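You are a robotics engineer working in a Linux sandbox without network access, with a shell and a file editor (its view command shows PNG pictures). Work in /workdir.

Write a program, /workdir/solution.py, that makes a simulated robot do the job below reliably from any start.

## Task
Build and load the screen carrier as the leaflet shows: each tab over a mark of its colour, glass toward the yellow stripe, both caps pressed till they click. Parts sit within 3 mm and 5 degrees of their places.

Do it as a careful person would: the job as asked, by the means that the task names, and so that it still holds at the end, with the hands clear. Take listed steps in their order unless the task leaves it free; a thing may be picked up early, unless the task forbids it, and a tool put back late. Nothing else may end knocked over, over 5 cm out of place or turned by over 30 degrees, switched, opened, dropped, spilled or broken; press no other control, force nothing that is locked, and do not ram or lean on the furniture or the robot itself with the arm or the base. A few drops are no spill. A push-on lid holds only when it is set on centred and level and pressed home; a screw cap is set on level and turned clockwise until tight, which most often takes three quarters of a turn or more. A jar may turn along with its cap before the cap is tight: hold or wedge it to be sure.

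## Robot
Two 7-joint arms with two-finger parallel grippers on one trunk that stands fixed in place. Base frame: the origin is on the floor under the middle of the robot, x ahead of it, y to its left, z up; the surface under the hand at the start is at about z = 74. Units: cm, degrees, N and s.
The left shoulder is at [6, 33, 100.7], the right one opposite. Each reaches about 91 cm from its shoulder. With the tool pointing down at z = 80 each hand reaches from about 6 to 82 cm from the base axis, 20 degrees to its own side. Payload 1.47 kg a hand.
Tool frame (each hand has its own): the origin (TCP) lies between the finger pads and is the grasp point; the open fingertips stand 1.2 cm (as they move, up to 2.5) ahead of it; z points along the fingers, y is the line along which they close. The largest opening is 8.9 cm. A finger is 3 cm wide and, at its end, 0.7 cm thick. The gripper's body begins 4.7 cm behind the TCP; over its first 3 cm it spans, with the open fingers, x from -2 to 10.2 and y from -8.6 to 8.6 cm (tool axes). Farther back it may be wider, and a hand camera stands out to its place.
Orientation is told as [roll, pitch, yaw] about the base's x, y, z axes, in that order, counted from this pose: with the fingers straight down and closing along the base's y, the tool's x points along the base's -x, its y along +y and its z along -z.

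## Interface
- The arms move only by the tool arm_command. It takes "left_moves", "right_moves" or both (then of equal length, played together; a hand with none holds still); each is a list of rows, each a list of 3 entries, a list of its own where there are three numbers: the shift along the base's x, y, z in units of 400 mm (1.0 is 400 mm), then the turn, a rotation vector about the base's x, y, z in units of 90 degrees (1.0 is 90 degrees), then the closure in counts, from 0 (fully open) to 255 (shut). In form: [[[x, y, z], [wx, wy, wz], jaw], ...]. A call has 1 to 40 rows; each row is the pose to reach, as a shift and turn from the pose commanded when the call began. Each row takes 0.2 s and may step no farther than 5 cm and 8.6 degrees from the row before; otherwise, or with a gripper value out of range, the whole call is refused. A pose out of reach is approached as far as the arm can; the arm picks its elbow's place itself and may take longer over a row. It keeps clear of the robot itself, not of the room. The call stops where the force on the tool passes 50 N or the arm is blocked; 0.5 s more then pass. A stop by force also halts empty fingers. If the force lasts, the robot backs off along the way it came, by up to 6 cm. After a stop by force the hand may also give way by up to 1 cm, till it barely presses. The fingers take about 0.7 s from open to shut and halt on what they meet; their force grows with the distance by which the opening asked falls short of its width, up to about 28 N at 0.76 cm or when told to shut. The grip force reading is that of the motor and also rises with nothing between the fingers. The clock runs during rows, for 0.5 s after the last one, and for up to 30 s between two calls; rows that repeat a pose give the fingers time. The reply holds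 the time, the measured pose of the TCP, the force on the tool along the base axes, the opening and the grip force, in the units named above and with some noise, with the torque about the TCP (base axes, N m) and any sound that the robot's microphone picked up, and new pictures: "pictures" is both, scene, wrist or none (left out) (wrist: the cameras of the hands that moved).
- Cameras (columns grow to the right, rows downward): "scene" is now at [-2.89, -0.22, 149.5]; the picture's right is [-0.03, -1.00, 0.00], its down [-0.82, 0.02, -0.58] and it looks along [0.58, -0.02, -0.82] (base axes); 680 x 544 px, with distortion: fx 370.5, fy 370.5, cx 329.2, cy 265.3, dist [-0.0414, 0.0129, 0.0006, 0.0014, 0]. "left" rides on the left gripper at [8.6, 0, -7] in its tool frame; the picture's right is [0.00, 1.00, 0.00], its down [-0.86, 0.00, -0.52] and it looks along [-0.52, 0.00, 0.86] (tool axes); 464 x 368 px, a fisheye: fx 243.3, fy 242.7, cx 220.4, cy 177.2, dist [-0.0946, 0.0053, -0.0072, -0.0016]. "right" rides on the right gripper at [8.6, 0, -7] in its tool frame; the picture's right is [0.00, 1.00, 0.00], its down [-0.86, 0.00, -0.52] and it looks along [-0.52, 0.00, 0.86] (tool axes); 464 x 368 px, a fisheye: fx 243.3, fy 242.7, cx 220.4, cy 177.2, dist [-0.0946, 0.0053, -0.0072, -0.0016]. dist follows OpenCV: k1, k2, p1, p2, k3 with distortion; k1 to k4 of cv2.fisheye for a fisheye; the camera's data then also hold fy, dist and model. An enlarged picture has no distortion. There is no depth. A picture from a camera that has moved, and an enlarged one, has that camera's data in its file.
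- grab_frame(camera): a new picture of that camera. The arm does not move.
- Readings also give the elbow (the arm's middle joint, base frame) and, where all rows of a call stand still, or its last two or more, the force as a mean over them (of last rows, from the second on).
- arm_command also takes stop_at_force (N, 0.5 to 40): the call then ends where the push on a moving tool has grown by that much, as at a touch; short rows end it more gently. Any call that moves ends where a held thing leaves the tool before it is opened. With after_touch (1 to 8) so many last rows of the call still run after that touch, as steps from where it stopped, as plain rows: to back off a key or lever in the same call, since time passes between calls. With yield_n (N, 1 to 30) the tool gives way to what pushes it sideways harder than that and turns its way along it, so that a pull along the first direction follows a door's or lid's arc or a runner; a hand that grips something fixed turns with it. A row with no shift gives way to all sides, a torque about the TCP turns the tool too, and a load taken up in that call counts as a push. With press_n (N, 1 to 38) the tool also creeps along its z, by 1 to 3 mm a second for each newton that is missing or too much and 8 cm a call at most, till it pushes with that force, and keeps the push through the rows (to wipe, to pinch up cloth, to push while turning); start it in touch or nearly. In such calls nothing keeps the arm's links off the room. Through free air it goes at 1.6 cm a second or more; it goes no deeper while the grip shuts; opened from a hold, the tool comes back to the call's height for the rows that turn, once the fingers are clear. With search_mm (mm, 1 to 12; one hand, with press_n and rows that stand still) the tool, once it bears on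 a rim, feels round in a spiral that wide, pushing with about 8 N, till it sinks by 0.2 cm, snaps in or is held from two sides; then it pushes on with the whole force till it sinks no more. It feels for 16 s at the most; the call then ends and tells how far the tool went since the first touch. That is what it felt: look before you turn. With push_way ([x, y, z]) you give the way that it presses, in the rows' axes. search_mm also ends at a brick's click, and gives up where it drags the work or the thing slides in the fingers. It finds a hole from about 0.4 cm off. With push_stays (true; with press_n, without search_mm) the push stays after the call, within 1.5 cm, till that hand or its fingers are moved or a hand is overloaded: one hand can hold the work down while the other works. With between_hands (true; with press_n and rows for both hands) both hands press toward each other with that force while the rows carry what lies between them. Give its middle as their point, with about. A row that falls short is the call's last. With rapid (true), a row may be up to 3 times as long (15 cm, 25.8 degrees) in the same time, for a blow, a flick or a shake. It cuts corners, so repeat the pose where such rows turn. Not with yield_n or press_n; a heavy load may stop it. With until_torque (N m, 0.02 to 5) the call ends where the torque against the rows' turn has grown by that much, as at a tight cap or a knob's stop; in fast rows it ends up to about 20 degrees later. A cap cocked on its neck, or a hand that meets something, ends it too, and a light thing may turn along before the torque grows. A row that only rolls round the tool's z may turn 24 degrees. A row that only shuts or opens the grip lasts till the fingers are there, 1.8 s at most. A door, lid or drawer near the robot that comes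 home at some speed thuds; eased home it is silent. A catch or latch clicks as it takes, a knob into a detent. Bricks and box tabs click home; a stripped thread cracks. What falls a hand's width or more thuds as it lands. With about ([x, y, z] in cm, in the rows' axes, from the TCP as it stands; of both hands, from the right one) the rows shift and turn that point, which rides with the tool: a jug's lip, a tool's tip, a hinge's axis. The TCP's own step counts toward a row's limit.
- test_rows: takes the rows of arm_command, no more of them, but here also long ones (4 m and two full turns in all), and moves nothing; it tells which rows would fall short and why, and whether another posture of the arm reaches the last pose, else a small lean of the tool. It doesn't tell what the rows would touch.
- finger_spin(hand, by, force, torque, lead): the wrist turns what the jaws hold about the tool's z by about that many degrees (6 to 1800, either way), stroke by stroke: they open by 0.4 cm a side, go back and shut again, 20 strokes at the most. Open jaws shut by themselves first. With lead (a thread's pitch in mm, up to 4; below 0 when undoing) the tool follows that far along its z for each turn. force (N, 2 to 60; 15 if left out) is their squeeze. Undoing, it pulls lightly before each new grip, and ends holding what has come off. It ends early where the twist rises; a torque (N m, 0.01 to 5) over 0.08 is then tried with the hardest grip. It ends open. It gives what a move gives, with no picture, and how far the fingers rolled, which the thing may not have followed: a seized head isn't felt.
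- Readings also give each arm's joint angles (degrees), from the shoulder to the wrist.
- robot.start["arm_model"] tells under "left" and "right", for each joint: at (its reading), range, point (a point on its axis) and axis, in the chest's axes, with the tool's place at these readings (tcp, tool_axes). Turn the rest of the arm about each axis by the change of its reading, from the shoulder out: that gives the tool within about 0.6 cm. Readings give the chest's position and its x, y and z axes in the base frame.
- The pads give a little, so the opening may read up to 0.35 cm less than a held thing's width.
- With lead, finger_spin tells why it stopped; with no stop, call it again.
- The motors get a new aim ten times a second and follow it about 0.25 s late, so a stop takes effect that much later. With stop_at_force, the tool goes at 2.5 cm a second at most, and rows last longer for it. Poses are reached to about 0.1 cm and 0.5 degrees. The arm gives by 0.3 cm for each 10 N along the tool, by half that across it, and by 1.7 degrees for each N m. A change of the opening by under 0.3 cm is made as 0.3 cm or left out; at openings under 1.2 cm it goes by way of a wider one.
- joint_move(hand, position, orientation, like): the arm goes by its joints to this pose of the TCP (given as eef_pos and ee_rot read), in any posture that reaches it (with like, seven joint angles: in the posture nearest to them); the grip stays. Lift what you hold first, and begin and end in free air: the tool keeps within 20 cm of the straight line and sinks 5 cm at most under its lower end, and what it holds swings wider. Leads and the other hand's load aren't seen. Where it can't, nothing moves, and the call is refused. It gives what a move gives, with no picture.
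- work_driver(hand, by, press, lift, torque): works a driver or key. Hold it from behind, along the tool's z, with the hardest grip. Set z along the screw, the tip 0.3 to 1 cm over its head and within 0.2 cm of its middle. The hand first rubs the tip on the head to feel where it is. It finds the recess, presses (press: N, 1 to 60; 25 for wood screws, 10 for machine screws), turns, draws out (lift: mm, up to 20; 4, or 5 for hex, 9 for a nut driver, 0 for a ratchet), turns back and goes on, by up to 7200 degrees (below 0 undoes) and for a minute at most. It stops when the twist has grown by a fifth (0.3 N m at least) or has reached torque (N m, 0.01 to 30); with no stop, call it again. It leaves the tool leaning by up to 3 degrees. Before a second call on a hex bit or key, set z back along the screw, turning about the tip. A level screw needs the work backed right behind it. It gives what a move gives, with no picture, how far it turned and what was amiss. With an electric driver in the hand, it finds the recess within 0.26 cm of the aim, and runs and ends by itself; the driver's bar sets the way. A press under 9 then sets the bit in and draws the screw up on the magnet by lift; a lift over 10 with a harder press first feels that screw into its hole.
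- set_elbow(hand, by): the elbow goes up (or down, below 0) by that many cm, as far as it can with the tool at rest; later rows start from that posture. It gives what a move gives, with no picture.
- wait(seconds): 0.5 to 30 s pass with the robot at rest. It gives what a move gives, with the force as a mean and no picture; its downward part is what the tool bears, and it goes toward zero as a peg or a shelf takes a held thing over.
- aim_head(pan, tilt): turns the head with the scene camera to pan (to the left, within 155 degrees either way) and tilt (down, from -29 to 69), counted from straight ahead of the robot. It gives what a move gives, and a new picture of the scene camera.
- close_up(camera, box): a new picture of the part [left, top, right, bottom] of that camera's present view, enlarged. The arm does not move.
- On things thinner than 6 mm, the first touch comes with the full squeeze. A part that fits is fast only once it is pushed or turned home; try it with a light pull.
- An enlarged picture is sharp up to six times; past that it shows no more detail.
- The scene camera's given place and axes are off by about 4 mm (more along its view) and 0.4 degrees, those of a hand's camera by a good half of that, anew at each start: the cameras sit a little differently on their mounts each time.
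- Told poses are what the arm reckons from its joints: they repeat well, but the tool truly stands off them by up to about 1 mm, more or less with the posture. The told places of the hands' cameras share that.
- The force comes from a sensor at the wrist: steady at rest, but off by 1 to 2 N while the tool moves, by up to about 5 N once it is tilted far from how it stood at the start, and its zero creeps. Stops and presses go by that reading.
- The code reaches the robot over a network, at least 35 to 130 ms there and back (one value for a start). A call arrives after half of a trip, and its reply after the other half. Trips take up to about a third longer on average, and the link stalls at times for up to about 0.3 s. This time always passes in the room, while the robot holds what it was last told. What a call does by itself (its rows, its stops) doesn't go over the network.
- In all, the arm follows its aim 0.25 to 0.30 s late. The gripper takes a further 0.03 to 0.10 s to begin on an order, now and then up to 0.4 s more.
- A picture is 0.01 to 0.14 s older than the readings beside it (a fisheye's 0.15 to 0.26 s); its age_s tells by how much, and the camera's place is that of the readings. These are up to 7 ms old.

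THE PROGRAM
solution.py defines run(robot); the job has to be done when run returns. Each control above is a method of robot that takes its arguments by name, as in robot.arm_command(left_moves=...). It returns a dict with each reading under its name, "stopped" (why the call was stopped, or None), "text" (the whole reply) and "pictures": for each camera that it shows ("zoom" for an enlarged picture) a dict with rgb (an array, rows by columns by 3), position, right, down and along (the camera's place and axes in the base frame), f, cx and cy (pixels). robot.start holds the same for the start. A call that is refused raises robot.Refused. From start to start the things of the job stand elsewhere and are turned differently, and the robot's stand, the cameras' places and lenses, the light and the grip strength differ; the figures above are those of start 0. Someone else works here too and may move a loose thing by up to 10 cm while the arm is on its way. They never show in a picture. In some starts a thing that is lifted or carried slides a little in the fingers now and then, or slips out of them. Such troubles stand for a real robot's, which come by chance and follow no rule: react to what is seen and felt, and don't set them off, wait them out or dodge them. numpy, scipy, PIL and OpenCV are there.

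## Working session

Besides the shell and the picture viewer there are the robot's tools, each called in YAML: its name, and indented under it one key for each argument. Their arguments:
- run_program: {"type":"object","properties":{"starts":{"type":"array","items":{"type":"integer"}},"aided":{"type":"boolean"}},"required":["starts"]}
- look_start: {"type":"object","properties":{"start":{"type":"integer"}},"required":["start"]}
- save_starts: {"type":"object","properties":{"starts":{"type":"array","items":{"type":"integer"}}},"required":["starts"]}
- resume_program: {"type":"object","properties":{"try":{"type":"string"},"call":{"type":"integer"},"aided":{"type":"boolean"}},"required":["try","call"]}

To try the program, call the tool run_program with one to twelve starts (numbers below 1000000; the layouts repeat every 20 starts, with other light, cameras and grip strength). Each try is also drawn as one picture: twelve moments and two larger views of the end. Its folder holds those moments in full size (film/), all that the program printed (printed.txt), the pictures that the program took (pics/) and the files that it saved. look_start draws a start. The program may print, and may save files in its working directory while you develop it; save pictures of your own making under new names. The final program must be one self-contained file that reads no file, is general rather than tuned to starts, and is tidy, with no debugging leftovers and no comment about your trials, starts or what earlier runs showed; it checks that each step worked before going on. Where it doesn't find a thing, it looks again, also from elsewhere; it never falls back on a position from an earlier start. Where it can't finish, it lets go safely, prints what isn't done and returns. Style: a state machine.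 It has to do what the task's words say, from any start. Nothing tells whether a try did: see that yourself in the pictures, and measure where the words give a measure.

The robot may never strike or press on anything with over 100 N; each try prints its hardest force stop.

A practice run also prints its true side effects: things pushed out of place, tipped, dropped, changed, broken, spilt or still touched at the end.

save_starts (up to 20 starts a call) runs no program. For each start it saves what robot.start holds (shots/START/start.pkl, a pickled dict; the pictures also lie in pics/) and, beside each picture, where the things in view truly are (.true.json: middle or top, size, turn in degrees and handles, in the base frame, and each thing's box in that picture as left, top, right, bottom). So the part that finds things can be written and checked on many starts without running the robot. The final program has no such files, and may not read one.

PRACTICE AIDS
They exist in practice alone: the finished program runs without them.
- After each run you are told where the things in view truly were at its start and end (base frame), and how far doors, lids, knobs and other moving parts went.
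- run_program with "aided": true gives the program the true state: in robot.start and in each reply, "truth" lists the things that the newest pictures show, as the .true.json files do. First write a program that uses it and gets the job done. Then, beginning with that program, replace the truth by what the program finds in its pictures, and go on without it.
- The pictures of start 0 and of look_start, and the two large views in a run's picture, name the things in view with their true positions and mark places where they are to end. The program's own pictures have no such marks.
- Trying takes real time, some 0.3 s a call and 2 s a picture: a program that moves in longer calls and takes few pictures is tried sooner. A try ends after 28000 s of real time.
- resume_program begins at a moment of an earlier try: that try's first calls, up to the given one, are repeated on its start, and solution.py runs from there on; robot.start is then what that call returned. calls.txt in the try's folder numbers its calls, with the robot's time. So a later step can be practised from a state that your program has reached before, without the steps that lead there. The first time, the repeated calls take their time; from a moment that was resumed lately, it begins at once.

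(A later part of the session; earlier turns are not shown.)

```bash
cd /workdir && cat src/g_job.py | head -450
```

```text
# ---------------------------------------------------------------- the job

VIEW_HEIGHT = TABLE + 15.2
OVER_A_HEAP = TABLE + 20.0
STATIONS = [(0, 0, 90), (-10, 0, 90), (0, 10, 180), (0, -10, 180), (-10, 0, 270), (0, 0, 270)]
NUDGES = [(0.0, 0.0, 0.0), (0.0, 0.0, 0.0), (0.0, 0.1, 0.0), (0.0, -0.1, 0.0), (0.0, 0.0, 0.5), (0.0, 0.0, -0.5),
          (0.2, 0.1, -0.5), (-0.2, -0.1, 0.5), (0.2, -0.1, -0.5), (-0.2, 0.1, 0.5),
          (0.0, 0.2, 0.0), (0.0, -0.2, 0.0), (0.4, 0.0, 0.0), (-0.4, 0.0, 0.0)]


class Job:
    """The state machine. Each state is a method that returns the state to go on with."""

    def __init__(self, robot):
        self.link = Link(robot)
        self.arms = {hand: Arm(self.link, hand) for hand in SHOULDERS}
        self.bench = Bench()
        self.scene_correction = np.eye(4)
        self.arm = self.part = self.seat = self.plan = self.lean = self.way = self.push = None
        self.span = 0.0
        self.slide = self.drag = np.zeros(3)
        self.failures, self.tried = Counter(), []
        self.random = np.random.default_rng(0)

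    def run(self):
        state = self.find_base
        while state:
            try:
                state = state()
            except Dropped:
                state = self.recover
            except (Trouble, self.link.robot.Refused) as trouble:
                state = self.give_up(trouble)

    def again(self, state, reason, limit=4):
        """Goes back to a state, unless the same thing has gone wrong too often in this step."""
        self.failures[reason] += 1
        if self.failures[reason] > limit:
            raise Trouble(reason)
        return state

    def use(self, hand, clear=CLEAR_HEIGHT):
        self.arms[other(hand)].park(clear)
        self.arm = self.arms[hand]

    @property
    def load(self):
        return self.arm and self.arm.load

    def check_hold(self):
        if self.arm.opening < self.span - 0.2 - 0.04 * self.span:
            raise Dropped

    # ------------------------------------------------------------ looking over the table

    def head_view(self, points, pieces=1):
        """A picture from the head, enlarged to these points."""
        view = Picture(self.link.call("aim_head", pan=0.0, tilt=48.0)["pictures"]["scene"])
        pixels = view.project(points)
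        (left, top), (right, bottom) = np.clip([pixels.min(0), pixels.max(0)], 0, view.rgb.shape[1::-1])
        cuts = np.linspace(left + 4, right - 4, pieces + 1)
        boxes = [[int(start - 4), int(top), int(end + 4), int(bottom)] for start, end in zip(cuts, cuts[1:])]
        picture = stitched([self.link.call("close_up", camera="scene", box=each)["pictures"]["zoom"] for each in boxes])
        picture.pose = picture.pose @ self.scene_correction
        return picture

    def overview(self, clear=CLEAR_HEIGHT):
        """The whole table, with both arms out of the way."""
        for arm in self.arms.values():
            arm.park(clear)
        return self.head_view([(30, 62, TABLE), (30, -62, TABLE), (105, 0, TABLE + 6)], 3)

    def views(self):
        """Pictures of the table: from the head, then from each hand at several places."""
        yield self.overview()
        if not self.load:
            for hand, shoulder in SHOULDERS.items():
                self.use(hand)
                for x, y in ((70, 0.9), (62, 1.5), (45, 1.2), (45, 0.3), (66, 0.2)):
                    place = np.array([x, y * shoulder[1], TABLE + 24])
                    tool = frame(*place, bearing(place - shoulder) + 180, 20.0) @ DOWN
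                    self.arm.travel(within_reach(hand, tool), opening=FULL_OPENING)
                    yield self.arm.look()

    def look_round(self, place, first, scale):
        """Pictures of a place on the table from four sides."""
        place = np.array([*place[:2], TABLE + 3.0])
        self.use(min(SHOULDERS, key=lambda hand: norm(SHOULDERS[hand] - place)), OVER_A_HEAP)
        arm, pictures = self.arm, []
        for side in range(first, 360, 90):
            eye = place + scale * (15.0 * direction(bearing(place - SHOULDERS[arm.hand]) + side) + (0.0, 0.0, 26.0))
            arm.travel(plan_view(arm.hand, eye, place, arm.pose, self.bench.obstacles()), FULL_OPENING, OVER_A_HEAP)
            pictures.append(arm.look())
        return pictures

    def find_base(self):
        for picture in self.views():
            if self.bench.find_base(picture, frame(*TABLE_MIDDLE), (30, 45), range(0, 360, 3)):
                return self.calibrate if not self.bench.built and not self.load else self.align
        raise Trouble("the base is not to be seen")

    def calibrate(self):
        """Each hand sees the base from several sides, which tells how the cameras sit on their mounts."""
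        bench = self.bench
        for hand, shoulder in SHOULDERS.items():
            self.use(hand)
            middle, sights = frame(*bench.base[:2, 3], VIEW_HEIGHT, bearing(bench.base[:3, 3] - shoulder)), []
            for out, aside, roll in STATIONS:
                tool = middle @ frame(out, aside, 0.0, roll) @ frame(x=3.0) @ DOWN
                self.arm.travel(within_reach(hand, tool, 63.0), opening=FULL_OPENING)
                sights.append(look_for(self.arm.look(), BASE.patches, BASE.edges, bench.base, 3.0, range(-4, 5),
                                       (0.5, 0.5, 0.3, 2.0, 0.5, 0.5)))
            solution = all(sights) and hand_eye([sight.matches[0] for sight in sights], levelled(sights[-1].pose, TABLE))
            if not solution:
                return self.again(self.find_base, "the hands do not see the base where it should be")
            bench.base, correction = solution
            self.arm.camera_correction = self.arm.camera_correction @ correction
        return self.arrange

    def arrange(self):
        """Lines the head's camera up with the hands, and decides whether the base must come nearer."""
        bench, picture = self.bench, self.overview()
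        seen = look_for(picture, BASE.patches, BASE.edges, bench.base, 3.5, range(-3, 4), FROM_AFAR, 0.3)
        if not seen:
            return self.again(self.find_base, "the head does not see the base where it should be")
        correction = inverse(picture.pose) @ bench.base @ inverse(seen.pose) @ picture.pose
        self.scene_correction, picture.pose = self.scene_correction @ correction, picture.pose @ correction
        bench.take_stock(picture)
        self.drag = plan_drag(bench.holder, bench.screens()) if bench.screens() else np.zeros(3)
        parts = [Part(part.kind, shifted(part.pose, self.drag * part.kind.is_screen)) for part in bench.loose]
        self.slide = plan_slide(picture, bench.base, parts, bench.todo)
        return self.slide_base if self.slide.any() else self.choose

    def slide_base(self):
        """Hooks the base's far edge with both fingers and draws it nearer."""
        bench = self.bench
        hand, hooks = plan_hook(bench.base, self.slide, bench.obstacles()[1:])
        self.use(hand)
        arm, goal = self.arm, shifted(bench.base, self.slide)
        arm.travel(within_reach(hand, raised(hooks[0], 3.0)), opening=HOOK_OPENING)
        if not arm.feel(hooks[0], force=5.0):
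            slack = -1.3 * unit(self.slide)
            arm.feel(*(pose for hook in hooks[1:] for pose in (hook, shifted(hook, slack))), force=20.0)
        arm.move(shifted(arm.pose, (0.8, 0.0, 0.3)), within_reach(hand, shifted(arm.pose, (0.8, 0.0, 3.0))))
        arm.travel(self.view_from(frame(*goal[:3, 3], heading(arm.aim @ DOWN)) @ DOWN), opening=FULL_OPENING)
        if not bench.find_base(arm.look(), goal, 12.0, range(-20, 21, 2)):
            return self.again(self.find_base, "the base is lost from sight")
        if distance(bench.base, goal) > 2.0:
            return self.again(self.arrange, "the base does not come nearer")
        return self.choose

    def survey(self):
        """Looks for the parts that the next step needs."""
        kind = self.bench.todo[0].kind
        for picture in self.views():
            self.bench.take_stock(picture)
            if self.bench.missing(kind) <= 0:
                return self.choose
        self.bench.vacant.clear()
        return self.again(self.survey, f"a {kind.name} is not to be seen", 1)

    # ------------------------------------------------------------ taking a part

    def choose(self):
        """Picks the part, the hand and the grip for the leaflet's next step."""
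        bench = self.bench
        if not bench.todo:
            return self.finish
        self.seat, kind = bench.todo[0], bench.todo[0].kind
        if self.drag.any():
            self.part, self.plan = plan_drag_grip(bench.screens())
        elif bench.missing(kind) > 0:
            return self.survey
        else:
            parts = [part for part in bench.loose if part.kind is kind]
            seats = [Part(kind, bench.base @ step.pose) for step in bench.todo if step.kind is kind]
            things = bench.fixtures() + bench.loose if kind in (BAR, CAP) else ()
            self.part, _, self.plan = plan_kind(parts, seats, things, bench.standing_screens())[0]
        if self.plan.cost >= IMPOSSIBLE:
            return self.recover
        self.use(self.plan.hand)
        return self.find_screen if self.part.kind.is_screen else self.find_part

    def view_from(self, tool):
        return within_reach(self.arm.hand, raised(tool, max(0.0, VIEW_HEIGHT - tool[2, 3])))

    def beside(self, tool):
        """A screen is seen from beside its plane, where its tab shows its face."""
        aside = tool[:3, 1] * np.sign(tool[:3, 1] @ (SHOULDERS[self.arm.hand] - tool[:3, 3]))
        return shifted(tool, 6 * aside - 3 * tool[:3, 0])

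    def find_part(self):
        self.arm.travel(self.view_from(self.part.pose @ self.plan.grip), opening=FULL_OPENING)
        self.lean, before, reason = np.zeros(3), self.part.pose, f"the {self.part.kind.name} is not where it was seen"
        if not self.bench.follow_part(self.arm.look(), self.part):
            self.bench.forget(self.part)
            return self.again(self.survey, reason, 6)
        return self.grasp if mismatch(self.part.kind, before, self.part.pose) < 1.8 else self.again(self.choose, reason, 6)

    def find_screen(self):
        view = self.view_from(self.beside(self.part.pose @ self.plan.grip))
        self.arm.travel(view, opening=self.part.kind.openings[0])
        self.lean = self.bench.follow_screen(self.arm.look(), self.part)
        if self.lean is not None:
            return self.grasp
        self.bench.find_holder(self.overview())
        return self.again(self.choose, f"the {self.part.kind.name} is not where it was seen")

    def grasp(self):
        arm, kind = self.arm, self.part.kind
        tool = self.part.pose @ self.plan.grip
        above = within_reach(arm.hand, raised(shifted(tool, self.lean), self.plan.depth + 1.0))
        arm.grip(kind.openings[0])
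        arm.travel(above)
        arm.settle(above)
        blocked = arm.feel(shifted(tool, self.lean), force=6.0)
        if not blocked:
            arm.grip(0.0, by=-self.lean)
        if blocked or not arm.pinches(kind.size[1]):
            arm.grip(kind.openings[0])
            arm.move(above)
            return self.again(self.choose, f"the fingers miss the {kind.name}")
        if self.drag.any():
            return self.drag_holder
        x, _, z, _, pitch, _ = unframe(inverse(arm.pose) @ tool)
        arm.load, self.span = Part(kind, frame(x, 0.0, z, pitch=pitch) @ inverse(self.plan.seat_grip)), kind.size[1]
        arm.move(within_reach(arm.hand, raised(arm.aim, 2.0)), pace=0.7, rest=0)
        return self.align

    def drag_holder(self):
        """Draws the holder nearer by its nearest screen, so that the farthest comes within reach."""
        arm, start = self.arm, self.arm.pose
        arm.feel(shifted(arm.aim, self.drag), force=14.0, pace=0.4)
        moved = (arm.pose - start)[:3, 3] * (1, 1, 0)
        arm.grip(self.part.kind.openings[0], by=(arm.pose - arm.aim)[:3, 3])
        arm.move(raised(arm.aim, 5.0), pace=1.0, rest=0)
        self.bench.place_holder(shifted(self.bench.holder, moved))
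        self.drag = np.zeros(3)
        return self.choose

    # ------------------------------------------------------------ setting it in

    def align(self):
        """Holds the part over its seat, and sees both in one picture."""
        arm, bench, kind = self.arm, self.bench, self.seat.kind
        height = kind.entry + HOVER + {CAP: 2.0, RAIL: 5.0 * bench.panels_lean}.get(kind, 0.0)
        view = raised(bench.base @ self.seat.pose @ inverse(arm.load.pose), height)
        if kind is BAR:
            view = shifted(view, 3.5 * view[:3, 1])
        arm.travel(within_reach(arm.hand, view))
        self.check_hold()
        picture = arm.look()
        before, arm.load.pose = arm.load.pose, see_load(picture, kind, arm.pose, arm.load.pose)
        if mismatch(kind, before, arm.load.pose) > 1.0:
            return self.again(self.inspect, f"the {kind.name} slides in the fingers")
        picture = picture.behind(boxes_of([arm.load], arm.pose))
        if not bench.follow_base(picture, bench.base):
            return self.again(self.find_base, "the carrier is not where it was seen")
        self.way = bench.way_in(picture, self.seat)
        return self.insert

    def insert(self):
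        arm, kind, target = self.arm, self.seat.kind, self.way[-1]
        reason = f"the {kind.name} does not go in"
        along, across, yaw = NUDGES[self.failures[reason]]
        nudge = target @ frame(along, across, 0.0, yaw) @ inverse(target)
        above, *way, home = [nudge @ pose @ inverse(arm.load.pose) for pose in self.way]
        arm.move(above, pace=1.5)
        arm.settle(above)
        arm.feel(*way, raised(home, -0.3), force=4.5 if kind.is_screen else 10.0, pace=0.35)
        if kind is CAP and 0.4 < (arm.pose - home)[2, 3] < 1.5:
            arm.move(arm.aim, press_n=10.0, search_mm=4.0, push_way=[0.0, 0.0, -1.0])
        if (arm.pose - home)[2, 3] < 0.2 + 0.3 * kind.entry:
            return self.release
        arm.move(raised(arm.aim, (above - arm.aim)[2, 3]), pace=1.0)
        doubtful = self.failures[reason] % 4 == 2 and kind is not CAP
        return self.again(self.inspect if doubtful else self.align, reason, len(NUDGES) - 1)

    def release(self):
        arm, kind, u = self.arm, self.seat.kind, self.seat.pose[0, 3]
        beside_rail = kind.is_screen and abs(u) > SLOTS[-2] + 1.0
        away = -0.2 * np.sign(u) * beside_rail * self.bench.base[:3, 0]
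        self.part.pose, arm.load = self.way[-1], None
        arm.grip(kind.openings[1], by=(arm.pose - arm.aim)[:3, 3] + away)
        arm.move(within_reach(arm.hand, raised(arm.aim, kind.depth + 1.0)), pace=1.0, rest=0)
        return self.check

    def check(self):
        """Sees from above that the part sits in its place."""
        arm, bench, kind = self.arm, self.bench, self.seat.kind
        view = raised(arm.aim, 3.0)
        if kind.is_screen or kind is RAIL:
            arm.travel(self.view_from(self.beside(view)))
        else:
            arm.travel(self.view_from(view), FULL_OPENING)
        return self.secure if bench.sits(arm.look(), self.seat) else self.recover

    def secure(self):
        """A cap is pushed down its pin with the shut fingertips till it clicks."""
        if self.seat.kind is not CAP or "snap" in self.link.sounds:
            return self.tick_off
        hand, tool = plan_press(self.part.pose, self.arm.hand, self.arm.pose)
        self.use(hand)
        arm = self.arm
        arm.travel(raised(tool, 1.0), opening=0.0)
        arm.feel(raised(tool, -0.6), force=6.0)
        for _ in range(9):
            deeper = shifted(arm.aim, (*(tool - arm.pose)[:2, 3], -0.5))
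            if "snap" in self.link.sounds or arm.force[2] > 42.0 or arm.move(deeper, pace=0.3, rest=0):
                break
        arm.move(raised(tool, 1.0), pace=0.7, rest=0)
        return self.check if "snap" in self.link.sounds else self.again(self.check, "the cap does not click", 3)

    def tick_off(self):
        self.bench.fill(self.seat, self.part)
        self.failures, self.tried, self.link.sounds = Counter(), [], []
        return self.choose

    # ------------------------------------------------------------ getting a part back

    def recover(self):
        """Looks from all sides for a part that has left the fingers or does not sit as it should."""
        bench, part, kind = self.bench, self.part, self.part.kind
        expected = [part.pose, bench.base @ self.seat.pose]
        if self.load:
            expected.insert(0, self.arm.pose @ self.load.pose)
            self.arm.load = None
        pictures, place, things = [], expected[0], bench.surroundings(part)
        scale = 0.55 if kind is CAP else 1.0
        for attempt in range(4):
            if attempt > 1 or kind is CAP:
                place = spot(self.overview(OVER_A_HEAP), kind, expected, things, self.random)
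            pictures = pictures[-4:] + self.look_round(place[:3, 3], 45 - 45 * (attempt % 2), scale)
            sight = locate(pictures, kind, [place, *expected], things, self.random, 24.0 * scale ** 2)
            if sight and sight.support > SURE and merit_of(sight) > 1.5:
                part.pose = laid_flat(kind, sight.pose)
                if bench.is_seated(part.pose, self.seat):
                    return self.secure
                if kind is CAP and stands_free(part, things):
                    part.pose = levelled(part.pose, TABLE + kind.rest)
                    return self.again(self.choose, "the cap cannot be put on")
                return self.again(self.salvage, f"the {kind.name} cannot be taken up again", 10)
        raise Trouble(f"the {kind.name} is lost from sight")

    def salvage(self):
        """Takes the part up as it lies, and draws it clear."""
        part, kind, things = self.part, self.part.kind, self.bench.surroundings(self.part)
        goal = self.bench.goal(self.seat)
        hand, grip = plan_salvage(goal, part.pose, boxes_of(things), self.tried)
        self.push = kind is not CAP and plan_push(goal, part, things, self.tried, grip.costs + 2.5 * len(self.tried) - 5.0)
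        if self.push:
            return self.push_free
        if grip.costs >= IMPOSSIBLE:
            raise Trouble(f"the {kind.name} lies out of reach")
        tool, self.span = part.pose @ grip.tools, grip.spans
        self.tried.append(tool)
        arm = self.approach(hand, tool @ frame(z=-5.0), grip.openings)
        if self.take(arm, tool, grip):
            arm.load = Part(kind, pinched(kind, inverse(arm.pose) @ part.pose, self.span))
            if any(self.draw_out(ways_out(arm, self.span, things)[choice]) for choice in (0, 3, 6, 9)):
                self.tried = []
                return self.stand_cap if kind is CAP else self.inspect
            part.pose, arm.load = arm.pose @ arm.load.pose, None
        arm.grip(grip.openings)
        arm.feel(arm.aim @ frame(z=-5.0), force=9.0)
        return self.recover

    def approach(self, hand, tool, opening):
        """Brings a hand to a pose near the fallen part, which may stand higher than all else."""
        clear = max(CLEAR_HEIGHT, corners_of(boxes_of([self.part]))[:, 2].max() + 2.0)
        self.use(hand, clear)
        self.arm.travel(tool, opening, clear)
        return self.arm

    def draw_out(self, shifts):
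        """Tells whether the load came all the way without catching on something."""
        for shift in shifts:
            if self.arm.feel(shifted(self.arm.aim, shift), force=7.0):
                self.arm.move(shifted(self.arm.aim, -0.5 * unit(shift)))
                return False
        return True

    def push_free(self):
        """The shut fingers push the part along its length, out of the place that hems it in."""
        push, self.tried = self.push, [self.push.tool]
        arm = self.approach(push.hand, raised(push.tool, 4.0), 0.0)
        arm.settle(arm.aim)
        if arm.feel(raised(push.tool, -0.4), force=3.5, pace=0.4):
            arm.move(raised(arm.aim, 0.1), rest=0)
        start = arm.pose
        if (start - push.tool)[2, 3] < 1.0:
            arm.feel(shifted(arm.aim, push.shift + unit(push.shift)), force=2.0, pace=0.3)
            self.part.pose = shifted(self.part.pose, (arm.pose - start)[:3, 3])
        arm.feel(shifted(arm.aim, -0.6 * unit(push.shift)), raised(arm.aim, 3.0), force=9.0)
        return self.recover

    def stand_cap(self):
        """A cap is set down on the table, as upright as the grip allows, to be taken afresh."""
        self.set_down(righting(self.load))
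        return self.recover

    @staticmethod
    def take(arm, tool, grip):
        """Feels its way in along the fingers and shuts them. Tells whether they hold the part."""
        arm.settle(arm.aim)
        growth = fingertip(grip.spans) - fingertip(grip.openings)
        touched = arm.feel(tool @ frame(z=1.5 * growth), force=3.5, pace=0.4)
        short = (tool - arm.pose)[:3, 3] @ tool[:3, 2]
        if short > 0.7:
            return False
        arm.grip(0.0, by=-tool[:3, 2] * growth * (0.7 if touched else 1.0))
        return arm.pinches(grip.spans, 0.9)

    def inspect(self):
        """Shows the part to the head from both sides, to see how it sits between the fingers."""
        arm, kind, views = self.arm, self.part.kind, []
        tools = [frame(50.0, 0.3 * SHOULDERS[arm.hand][1], MEETING_HEIGHT, yaw) @ DOWN for yaw in (-90, 90)]
        for tool in sorted(tools, key=lambda tool: abs(posture(arm.hand, tool)[2] - arm.roll)):
            arm.travel(arm.lifted(tool, CLEAR_HEIGHT))
            self.check_hold()
            room = [(pose, low - 3.0, high + 3.0) for pose, low, high in boxes_of([arm.load], arm.pose)]
            picture = self.head_view(corners_of(room))
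            views.append(see_in_hand(picture, arm.load, arm.pose, self.span, self.bench.surroundings(self.part)))
        flips = list(zip(*views))
        sights = max(flips, key=lambda flip: sum(map(merit_of, flip)) + (flip is flips[0]))
        seen = [sight.pose for sight in sights if sight.support > 0.4] or [arm.load.pose]
        held = pinched(kind, halfway(seen[0], seen[-1]), self.span)
        holds = np.array([held @ frame(yaw=turn) for turn in kind.turns])
        goal = self.bench.goal(self.seat)
        costs = goal.directly(arm.hand, inverse(holds))
        arm.load.pose = holds[costs.argmin()]
        return self.align if costs.min() < goal.least_cost + HANDOVER and arm.pinches(self.span) else self.hand_over

    def hand_over(self):
        """The other hand takes the part by a better grip."""
        giver, taker, kind = self.arm, self.arms[other(self.arm.hand)], self.part.kind
        grip, pose = plan_handover(self.bench.goal(self.seat), giver.hand, giver.load, self.span)
        if grip.costs >= IMPOSSIBLE:
            raise Trouble(f"the {kind.name} cannot be turned the right way")
        giver.travel(pose @ inverse(giver.load.pose))
        tool = giver.pose @ giver.load.pose @ grip.tools
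        taker.travel(tool @ frame(z=-12.0), grip.openings)
        self.check_hold()
        if self.take(taker, tool, grip):
            taker.load = Part(kind, pinched(kind, inverse(taker.pose) @ giver.pose @ giver.load.pose, grip.spans))
            giver.load, self.arm, free, opening, self.span = None, taker, giver, self.span + 2.0, grip.spans
        else:
            free, opening = taker, grip.openings
        free.grip(opening)
        free.move(free.aim @ frame(z=-12.0), pace=1.5)
```

```bash
cd /workdir && sed -n 450,500p src/g_job.py && cat src/e_rescue.py
```

```text
        free.move(free.aim @ frame(z=-12.0), pace=1.5)
        free.park()
        return self.again(self.inspect, f"the hands cannot pass the {kind.name} on", 5)

    # ------------------------------------------------------------ the end

    def set_down(self, tools):
        """Lays the load on a free spot of the table, with the tool in one of these attitudes."""
        arm = self.arm
        tool = plan_set_down(arm, tools, self.bench.surroundings(self.part)[1:])
        arm.travel(raised(tool, 1.5))
        arm.feel(raised(tool, -1.0), force=3.0, pace=0.12)
        self.part.pose, arm.load = arm.pose @ arm.load.pose, None
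        arm.grip(self.span + 2.0)
        arm.move(arm.aim @ frame(z=-5.0), pace=1.0)

    def give_up(self, trouble):
        """Lets go safely and tells what is left to do."""
        print(f"Stopped because {trouble}. Not done:", ", ".join(step.kind.name for step in self.bench.todo))
        with suppress(Trouble, Dropped, self.link.robot.Refused):
            if self.load:
                self.set_down([frame(yaw=yaw) @ DOWN for yaw in range(0, 360, 45)])
        for arm in self.arms.values():
            with suppress(Trouble, Dropped, self.link.robot.Refused):
                arm.park(OVER_A_HEAP)

    def finish(self):
        for arm in self.arms.values():
            arm.park()
        print("The carrier is built and loaded.")


def run(robot):
    Job(robot).run()
# ---------------------------------------------------------------- grips on a part that lies or is held any way round

HANDOVER = 6.0
MEETING_HEIGHT = TABLE + 32.0


@dataclass
class Grips:
    """Grips on one part, or a single one."""
    tools: np.ndarray       # the tool's pose in the part's frame as the fingers close
    holds: np.ndarray       # the same once they have turned the part square to them
    spans: np.ndarray       # what lies between the fingers
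    openings: np.ndarray
    costs: np.ndarray

    def __getitem__(self, picks):
        return Grips(*(each[picks] for each in vars(self).values()))

    def best(self, costs, count):
        """The cheapest, with these costs added."""
        return replace(self, costs=self.costs + costs)[np.argsort(self.costs + costs)[:count]]

    def sweep(self, pose, backs):
        """The hand's boxes on its way in to each grip."""
        return [each for back in backs for each in hand_boxes(pose @ self.tools @ frame(z=-back), self.openings)]

    def closed(self, pose):
        return finger_boxes(pose @ self.tools, self.spans)


def usual_grips(kind):
    return np.array([frame(yaw=turn) @ grip_pose(offset, kind.depth, yaw, tilt)
                     for offset, yaw, tilt in kind.grips for turn in kind.turns])


def cap_grips():
    """Across any diameter and from any side, best from its top."""
    rows = []
    for yaw, tilt, offset, depth in itertools.product(range(0, 360, 15), range(-180, 180, 15), (-0.7, 0, 0.7), (0.4, 0.8)):
        tool = frame(0.0, 0.0, -CAP.size[2] / 2, yaw, tilt) @ frame(offset, 0.0, FINGERTIP - depth) @ DOWN
        rows.append((tool, tool, CAP.size[1], CAP.size[1] + 1.5, abs(tilt) / 15 + abs(offset) + 2 * (0.8 - depth)))
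    return Grips(*map(np.array, zip(*rows)))


@cache
def all_grips(kind):
    """Across the faces from all round the rim, even a little askew, and across the edges from either side."""
    if kind is CAP:
        return cap_grips()
    length, width, height = kind.size
    along = np.linspace(-1, 1, 9) * max(0.0, length / 2 - 1.5)
    up = np.linspace(-1, 1, 3) * max(0.0, height / 2 - 1.2)
    rims = [(frame(), along), (frame(z=-height, pitch=180.0), along),
            *((frame(end * length / 2, 0.0, -height / 2, pitch=90.0 * end), up) for end in (-1, 1))]
    rows = [(tool, tool, width, width + 1.3, 0.0) for tool in usual_grips(kind)]
    for (rim, offsets), depth, yaw, tilt, askew in itertools.product(
            rims, {kind.depth, min(kind.depth, 1.3)}, (0, 180), range(-60, 61, 20), (-25, 0, 25)):
        opening = width + 1.3 + depth * np.tan(np.radians(abs(askew)))
        cost = 1.5 * (1 - depth / kind.depth) + abs(tilt) / 50 + abs(askew) / 15
        for offset in np.unique(offsets):
            hold = grip_pose(offset, depth, yaw, tilt)
            tool = frame(z=-depth / 2, roll=askew) @ frame(z=depth / 2) @ hold
            rows.append((rim @ tool, rim @ hold, width, opening, cost + 0.1 * abs(offset)))
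    for side, beyond, yaw, tilt, offset in itertools.product(
            (-90, 90), (-0.05, 0.8), (0, 180), range(-30, 31, 15), np.unique(along)):
        face = frame(z=-height / 2, roll=side) @ frame(z=width / 2)
        tool = face @ grip_pose(offset, width + beyond, yaw, tilt) @ frame(z=FINGERTIP - fingertip(height))
        rows.append((tool, tool, height, height + 1.4, 1.0 - beyond + abs(tilt) / 10 + 0.1 * abs(offset)))
    grips = Grips(*map(np.array, zip(*rows)))
    if kind.is_screen:
        grips = grips[overlap(grips.closed(np.eye(4)), [(np.eye(4), *box(kind.tab, 0.0, -1.6, 2.0, 2.9, 2.0))]) == 0]
    return grips[overlap(grips.sweep(np.eye(4), [0.0]), boxes_of([Part(kind, np.eye(4))]), 0.1) == 0]


def other(hand):
    return next(each for each in SHOULDERS if each != hand)


@dataclass
class Goal:
    """A seat to be filled, and the boxes of what stands round it."""
    kind: Kind
    pose: np.ndarray
    obstacles: list

    def directly(self, hand, holds):
        """The cost of setting the part in from each of these holds."""
        kind, tools = self.kind, self.pose @ holds
        tilt = np.degrees(np.arccos(np.clip(-holds[:, 2, 2], -1, 1)))
        offset = np.abs((holds @ (0.0, 0.0, 1.5, 1.0))[:, 0])
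        unfit = (np.abs(holds[:, 1, 1]) < 0.85) | (tilt > 42.0) | (offset > 0.35 * kind.size[0])
        clash, usual = (overlap(hand_boxes(each, kind.openings[1]), self.obstacles)
                        for each in (tools, self.pose @ usual_grips(kind)[:1]))
        return (np.maximum(strain(hand, tools), strain(hand, raised(tools, kind.entry + HOVER)))
                + IMPOSSIBLE * unfit + 15 * np.maximum(0.0, clash - usual) ** 2 + tilt / 20 + (offset / kind.size[0] * 6) ** 2)

    @property
    def least_cost(self):
        return min(self.directly(hand, usual_grips(self.kind)).min() for hand in SHOULDERS)

    def outlook(self, hand, grips):
        """The cost of getting the part in from each of these grips, directly or by way of the other hand."""
        options = [self.directly(hand, frame(yaw=turn) @ grips.holds) for turn in self.kind.turns]
        takers = usual_grips(self.kind)
        costs = self.directly(other(hand), takers)
        for k, turn in itertools.product(np.argsort(costs)[:8], self.kind.turns):
            taker = hand_boxes(frame(yaw=turn) @ takers[k], self.kind.size[1] + 2.0)
            options.append(HANDOVER + costs[k] + 5 * overlap(hand_boxes(grips.holds, grips.openings), taker, 1.0))
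        return np.minimum(np.min(options, axis=0), 3 * HANDOVER)


def plan_salvage(goal, pose, obstacles, tried):
    """The hand and the grip with which to take up a part that lies in this pose."""
    grips, options = all_grips(goal.kind), []
    for hand in SHOULDERS:
        tools = pose @ grips.tools
        costs = np.maximum(strain(hand, tools), strain(hand, tools @ frame(z=-5.0))) + 3 * (1 + tools[:, 2, 2]) ** 2
        costs += sum(8.0 * (np.abs(tools - tool).max(axis=(1, 2)) < 1.0) for tool in tried)
        near = grips.best(costs, 900)
        near = near.best(6 * overlap(near.sweep(pose, (0.0, 2.0, 5.0)) + near.closed(pose), obstacles, 0.25), 200)
        descent = near.sweep(raised(pose, 3.0), [5.0]) + near.sweep(raised(pose, 7.0), [5.0])
        near = near.best(6 * overlap(descent, obstacles + boxes_of([Part(goal.kind, pose)]), 0.5), 100)
        options.append((hand, near.best(0.0 if goal.kind is CAP else goal.outlook(hand, near), 1)[0]))
    return min(options, key=lambda option: option[1].costs)


@dataclass
class Push:
    cost: float
    hand: str
    tool: np.ndarray        # where the shut fingers start from
    shift: np.ndarray


def pushes(part, things, tried):
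    """For each end of the part and each of some lengths, the freest way to push it so far."""
    (length, _, height), obstacles, body = part.kind.size, boxes_of(things), boxes_of([part])
    nearest = corners_of(boxes_of(each for each in things if each.kind in (BASE, HOLDER, RACK)))[:, 0].min()
    middle = frame(*carry(part.pose, (0.0, 0.0, -height / 2)), heading(part.pose))
    swerves = np.array([middle @ frame(y=aside, yaw=yaw) @ inverse(middle) for aside in (0, -0.5, 0.5) for yaw in (0, -6, 6)])
    for end, far in itertools.product((-1, 1), (5.0, 9.0, 13.0, 17.0)):
        ahead, options = bearing(-end * part.pose[:3, 0]), []
        spots = carry(part.pose, [(end * length / 2, 0.0, -share * height) for share in (0.25, 0.5, 0.75)])
        tools = np.array([frame(*spot, ahead) @ frame(x=-back) @ grip_pose(0.0, 0.0, yaw, tilt) for spot in spots
                          for back in (1.6, 2.4) for yaw in range(0, 360, 90) for tilt in range(-30, 31, 15)])
        awkward = 10 * overlap(hand_boxes(tools, 0.0), body, 0.3) + 10 * (1 + tools[:, 2, 2])
        awkward += 1.5 * np.abs(tools[:, :3, 0] @ direction(ahead))
        awkward += 0.4 * norm(tools[:, :3, 3] + FINGERTIP * tools[:, :3, 2] - spots[1])
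        awkward += sum(8.0 * (norm((tools - tool)[:, :3, 3]) < 4.0) for tool in tried)
        for veer in (-20, -10, 0, 10, 20):
            shift = far * direction(ahead + veer)
            stations = np.array([frame(*each) for each in np.linspace(0.0, shift, int(far))])
            jam = overlap(boxes_of([part], stations[:, None] @ swerves), obstacles, -0.2).min(axis=1)
            path = stations[:, None] @ tools
            costs = awkward + 30 * overlap(hand_boxes(path, 0.0), obstacles, 0.1).max(axis=0)
            costs += 40 * (jam.max() - jam[0]) + abs(veer) / 15 + 0.15 * far
            costs += IMPOSSIBLE * (part.pose[0, 3] + shift[0] < nearest + 3.0 and shift[0] < 0)
            for hand in SHOULDERS:
                total = costs + strain(hand, path[[0, -1]]).max(axis=0)
                options.append(Push(total.min(), hand, tools[total.argmin()], shift))
        yield min(options, key=lambda push: push.cost)


def plan_push(goal, part, things, tried, limit):
    """A push that brings a hemmed-in part to where it is easier to grip, or None if that costs over the limit."""
    best = None
    for push in sorted(pushes(part, things, tried), key=lambda push: push.cost):
        if push.cost + HANDOVER < limit:
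            cost = push.cost + plan_salvage(goal, shifted(part.pose, push.shift), boxes_of(things), [])[1].costs
            if cost < limit:
                best, limit = replace(push, cost=cost), cost
    return best


def ways_out(arm, span, things):
    """Ways to draw the load from where it lies, the freest first: each a shift along a line and one straight up."""
    tool, part = arm.aim, arm.aim @ arm.load.pose
    leans = [direction(angle) * lean + (0.0, 0.0, 1.0) for angle in range(0, 360, 45) for lean in (0.5, 1.5, 5.0)]
    lengthwise = [side * part[:3, 0] + (0.0, 0.0, 0.05) for side in (-1, 1)]
    lines = unit([(0.0, 0.0, 1.0), -tool[:3, 2], part[:3, 2], *lengthwise, *leans])
    ways = np.array([(line * length, (0.0, 0.0, max(1.0, 8.0 - line[2] * length)))
                     for line in lines[lines[:, 2] > 0.0] for length in (2.0, 5.0, 9.0, 14.0)])
    costs = 0.1 * norm(ways).sum(axis=1)
    rails = boxes_of(thing for thing in things if thing.kind is RAIL)   # they come off the panels at a touch
    for leg, share in itertools.product((0, 1), np.linspace(0.1, 1.0, 10)):
        tools = stacked([tool[:3, :3]] * len(ways), tool[:3, 3] + leg * ways[:, 0] + share * ways[:, leg])
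        moving = boxes_of([arm.load], tools) + hand_boxes(tools, span)
        clash = overlap(moving, boxes_of(things), 0.1) + 5 * overlap(moving, rails, 0.3)
        costs += 0.1 * norm(ways[:, leg]) * (clash + 0.1 * strain(arm.hand, tools))
    return ways[np.argsort(costs)]


def plan_handover(goal, hand, load, span):
    """The grip by which the other hand takes the part over, and the part's pose in the air for that."""
    giver, taker = inverse(load.pose), other(hand)
    grips = all_grips(goal.kind)
    grips = grips[(np.abs(grips.tools[:, 1, 1]) > 0.99) & (grips.costs < 2.0)]
    grips.openings = grips.spans + 2.0
    clash = overlap(grips.sweep(np.eye(4), (0.0, 4.0, 9.0)), hand_boxes(giver, min(FULL_OPENING, span + 2.0)), 1.0)
    grips = grips.best(5 * clash, 400)
    grips = grips.best(goal.outlook(taker, grips), 10)
    turns = Rotation.random(2500, random_state=0).as_matrix()
    poses = np.concatenate([stacked(turns, (x, 0.0, MEETING_HEIGHT)) for x in (44.0, 54.0)])

    def awkward(hand, tools):
        inward = unit((0.2, -np.sign(SHOULDERS[hand][1]), -0.9))
        return strain(hand, tools) + strain(hand, tools @ frame(z=-12.0)) + 6 * (1 - tools[:, :3, 2] @ inward) ** 2

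    costs = [cost + awkward(taker, poses @ tool) for tool, cost in zip(grips.tools, grips.costs)]
    costs = np.array(costs) + awkward(hand, poses @ giver)
    grip, pose = np.unravel_index(costs.argmin(), costs.shape)
    return replace(grips[grip], costs=costs.min()), poses[pose]


def plan_set_down(arm, tools, things):
    """The easiest of the tool's attitudes and a free spot for it, with the load just over the table."""
    row = np.median([thing.pose[0, 3] for thing in things if thing.kind in (BASE, HOLDER, RACK)])
    spots = [(row + x, y, 0.0) for x in np.arange(-3.0, 13.0, 3.0) for y in np.arange(-48.0, 49.0, 3.0)]
    tools = [raised(tool, TABLE + 0.3 - corners_of(boxes_of([arm.load], tool))[:, 2].min()) for tool in tools]
    tools = np.array([shifted(tool, spot - tool[:3, 3] * (1, 1, 0)) for tool in tools for spot in spots])
    obstacles = boxes_of(things)
    clash = overlap(boxes_of([arm.load], tools), obstacles, 5.0) + overlap(hand_boxes(tools, 4.0), obstacles, 2.5)
    return tools[np.argmin(strain(arm.hand, tools) + clash + 0.05 * norm((tools - arm.pose)[:, :3, 3]))]


def righting(load):
    """Attitudes of the tool that hold a cap as nearly upright as the hand can over a table."""
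    tool = max((frame(pitch=tilt) @ DOWN for tilt in range(-50, 51, 5)), key=lambda tool: (tool @ load.pose)[2, 2])
    return [frame(yaw=yaw) @ tool for yaw in range(0, 360, 30)]
```

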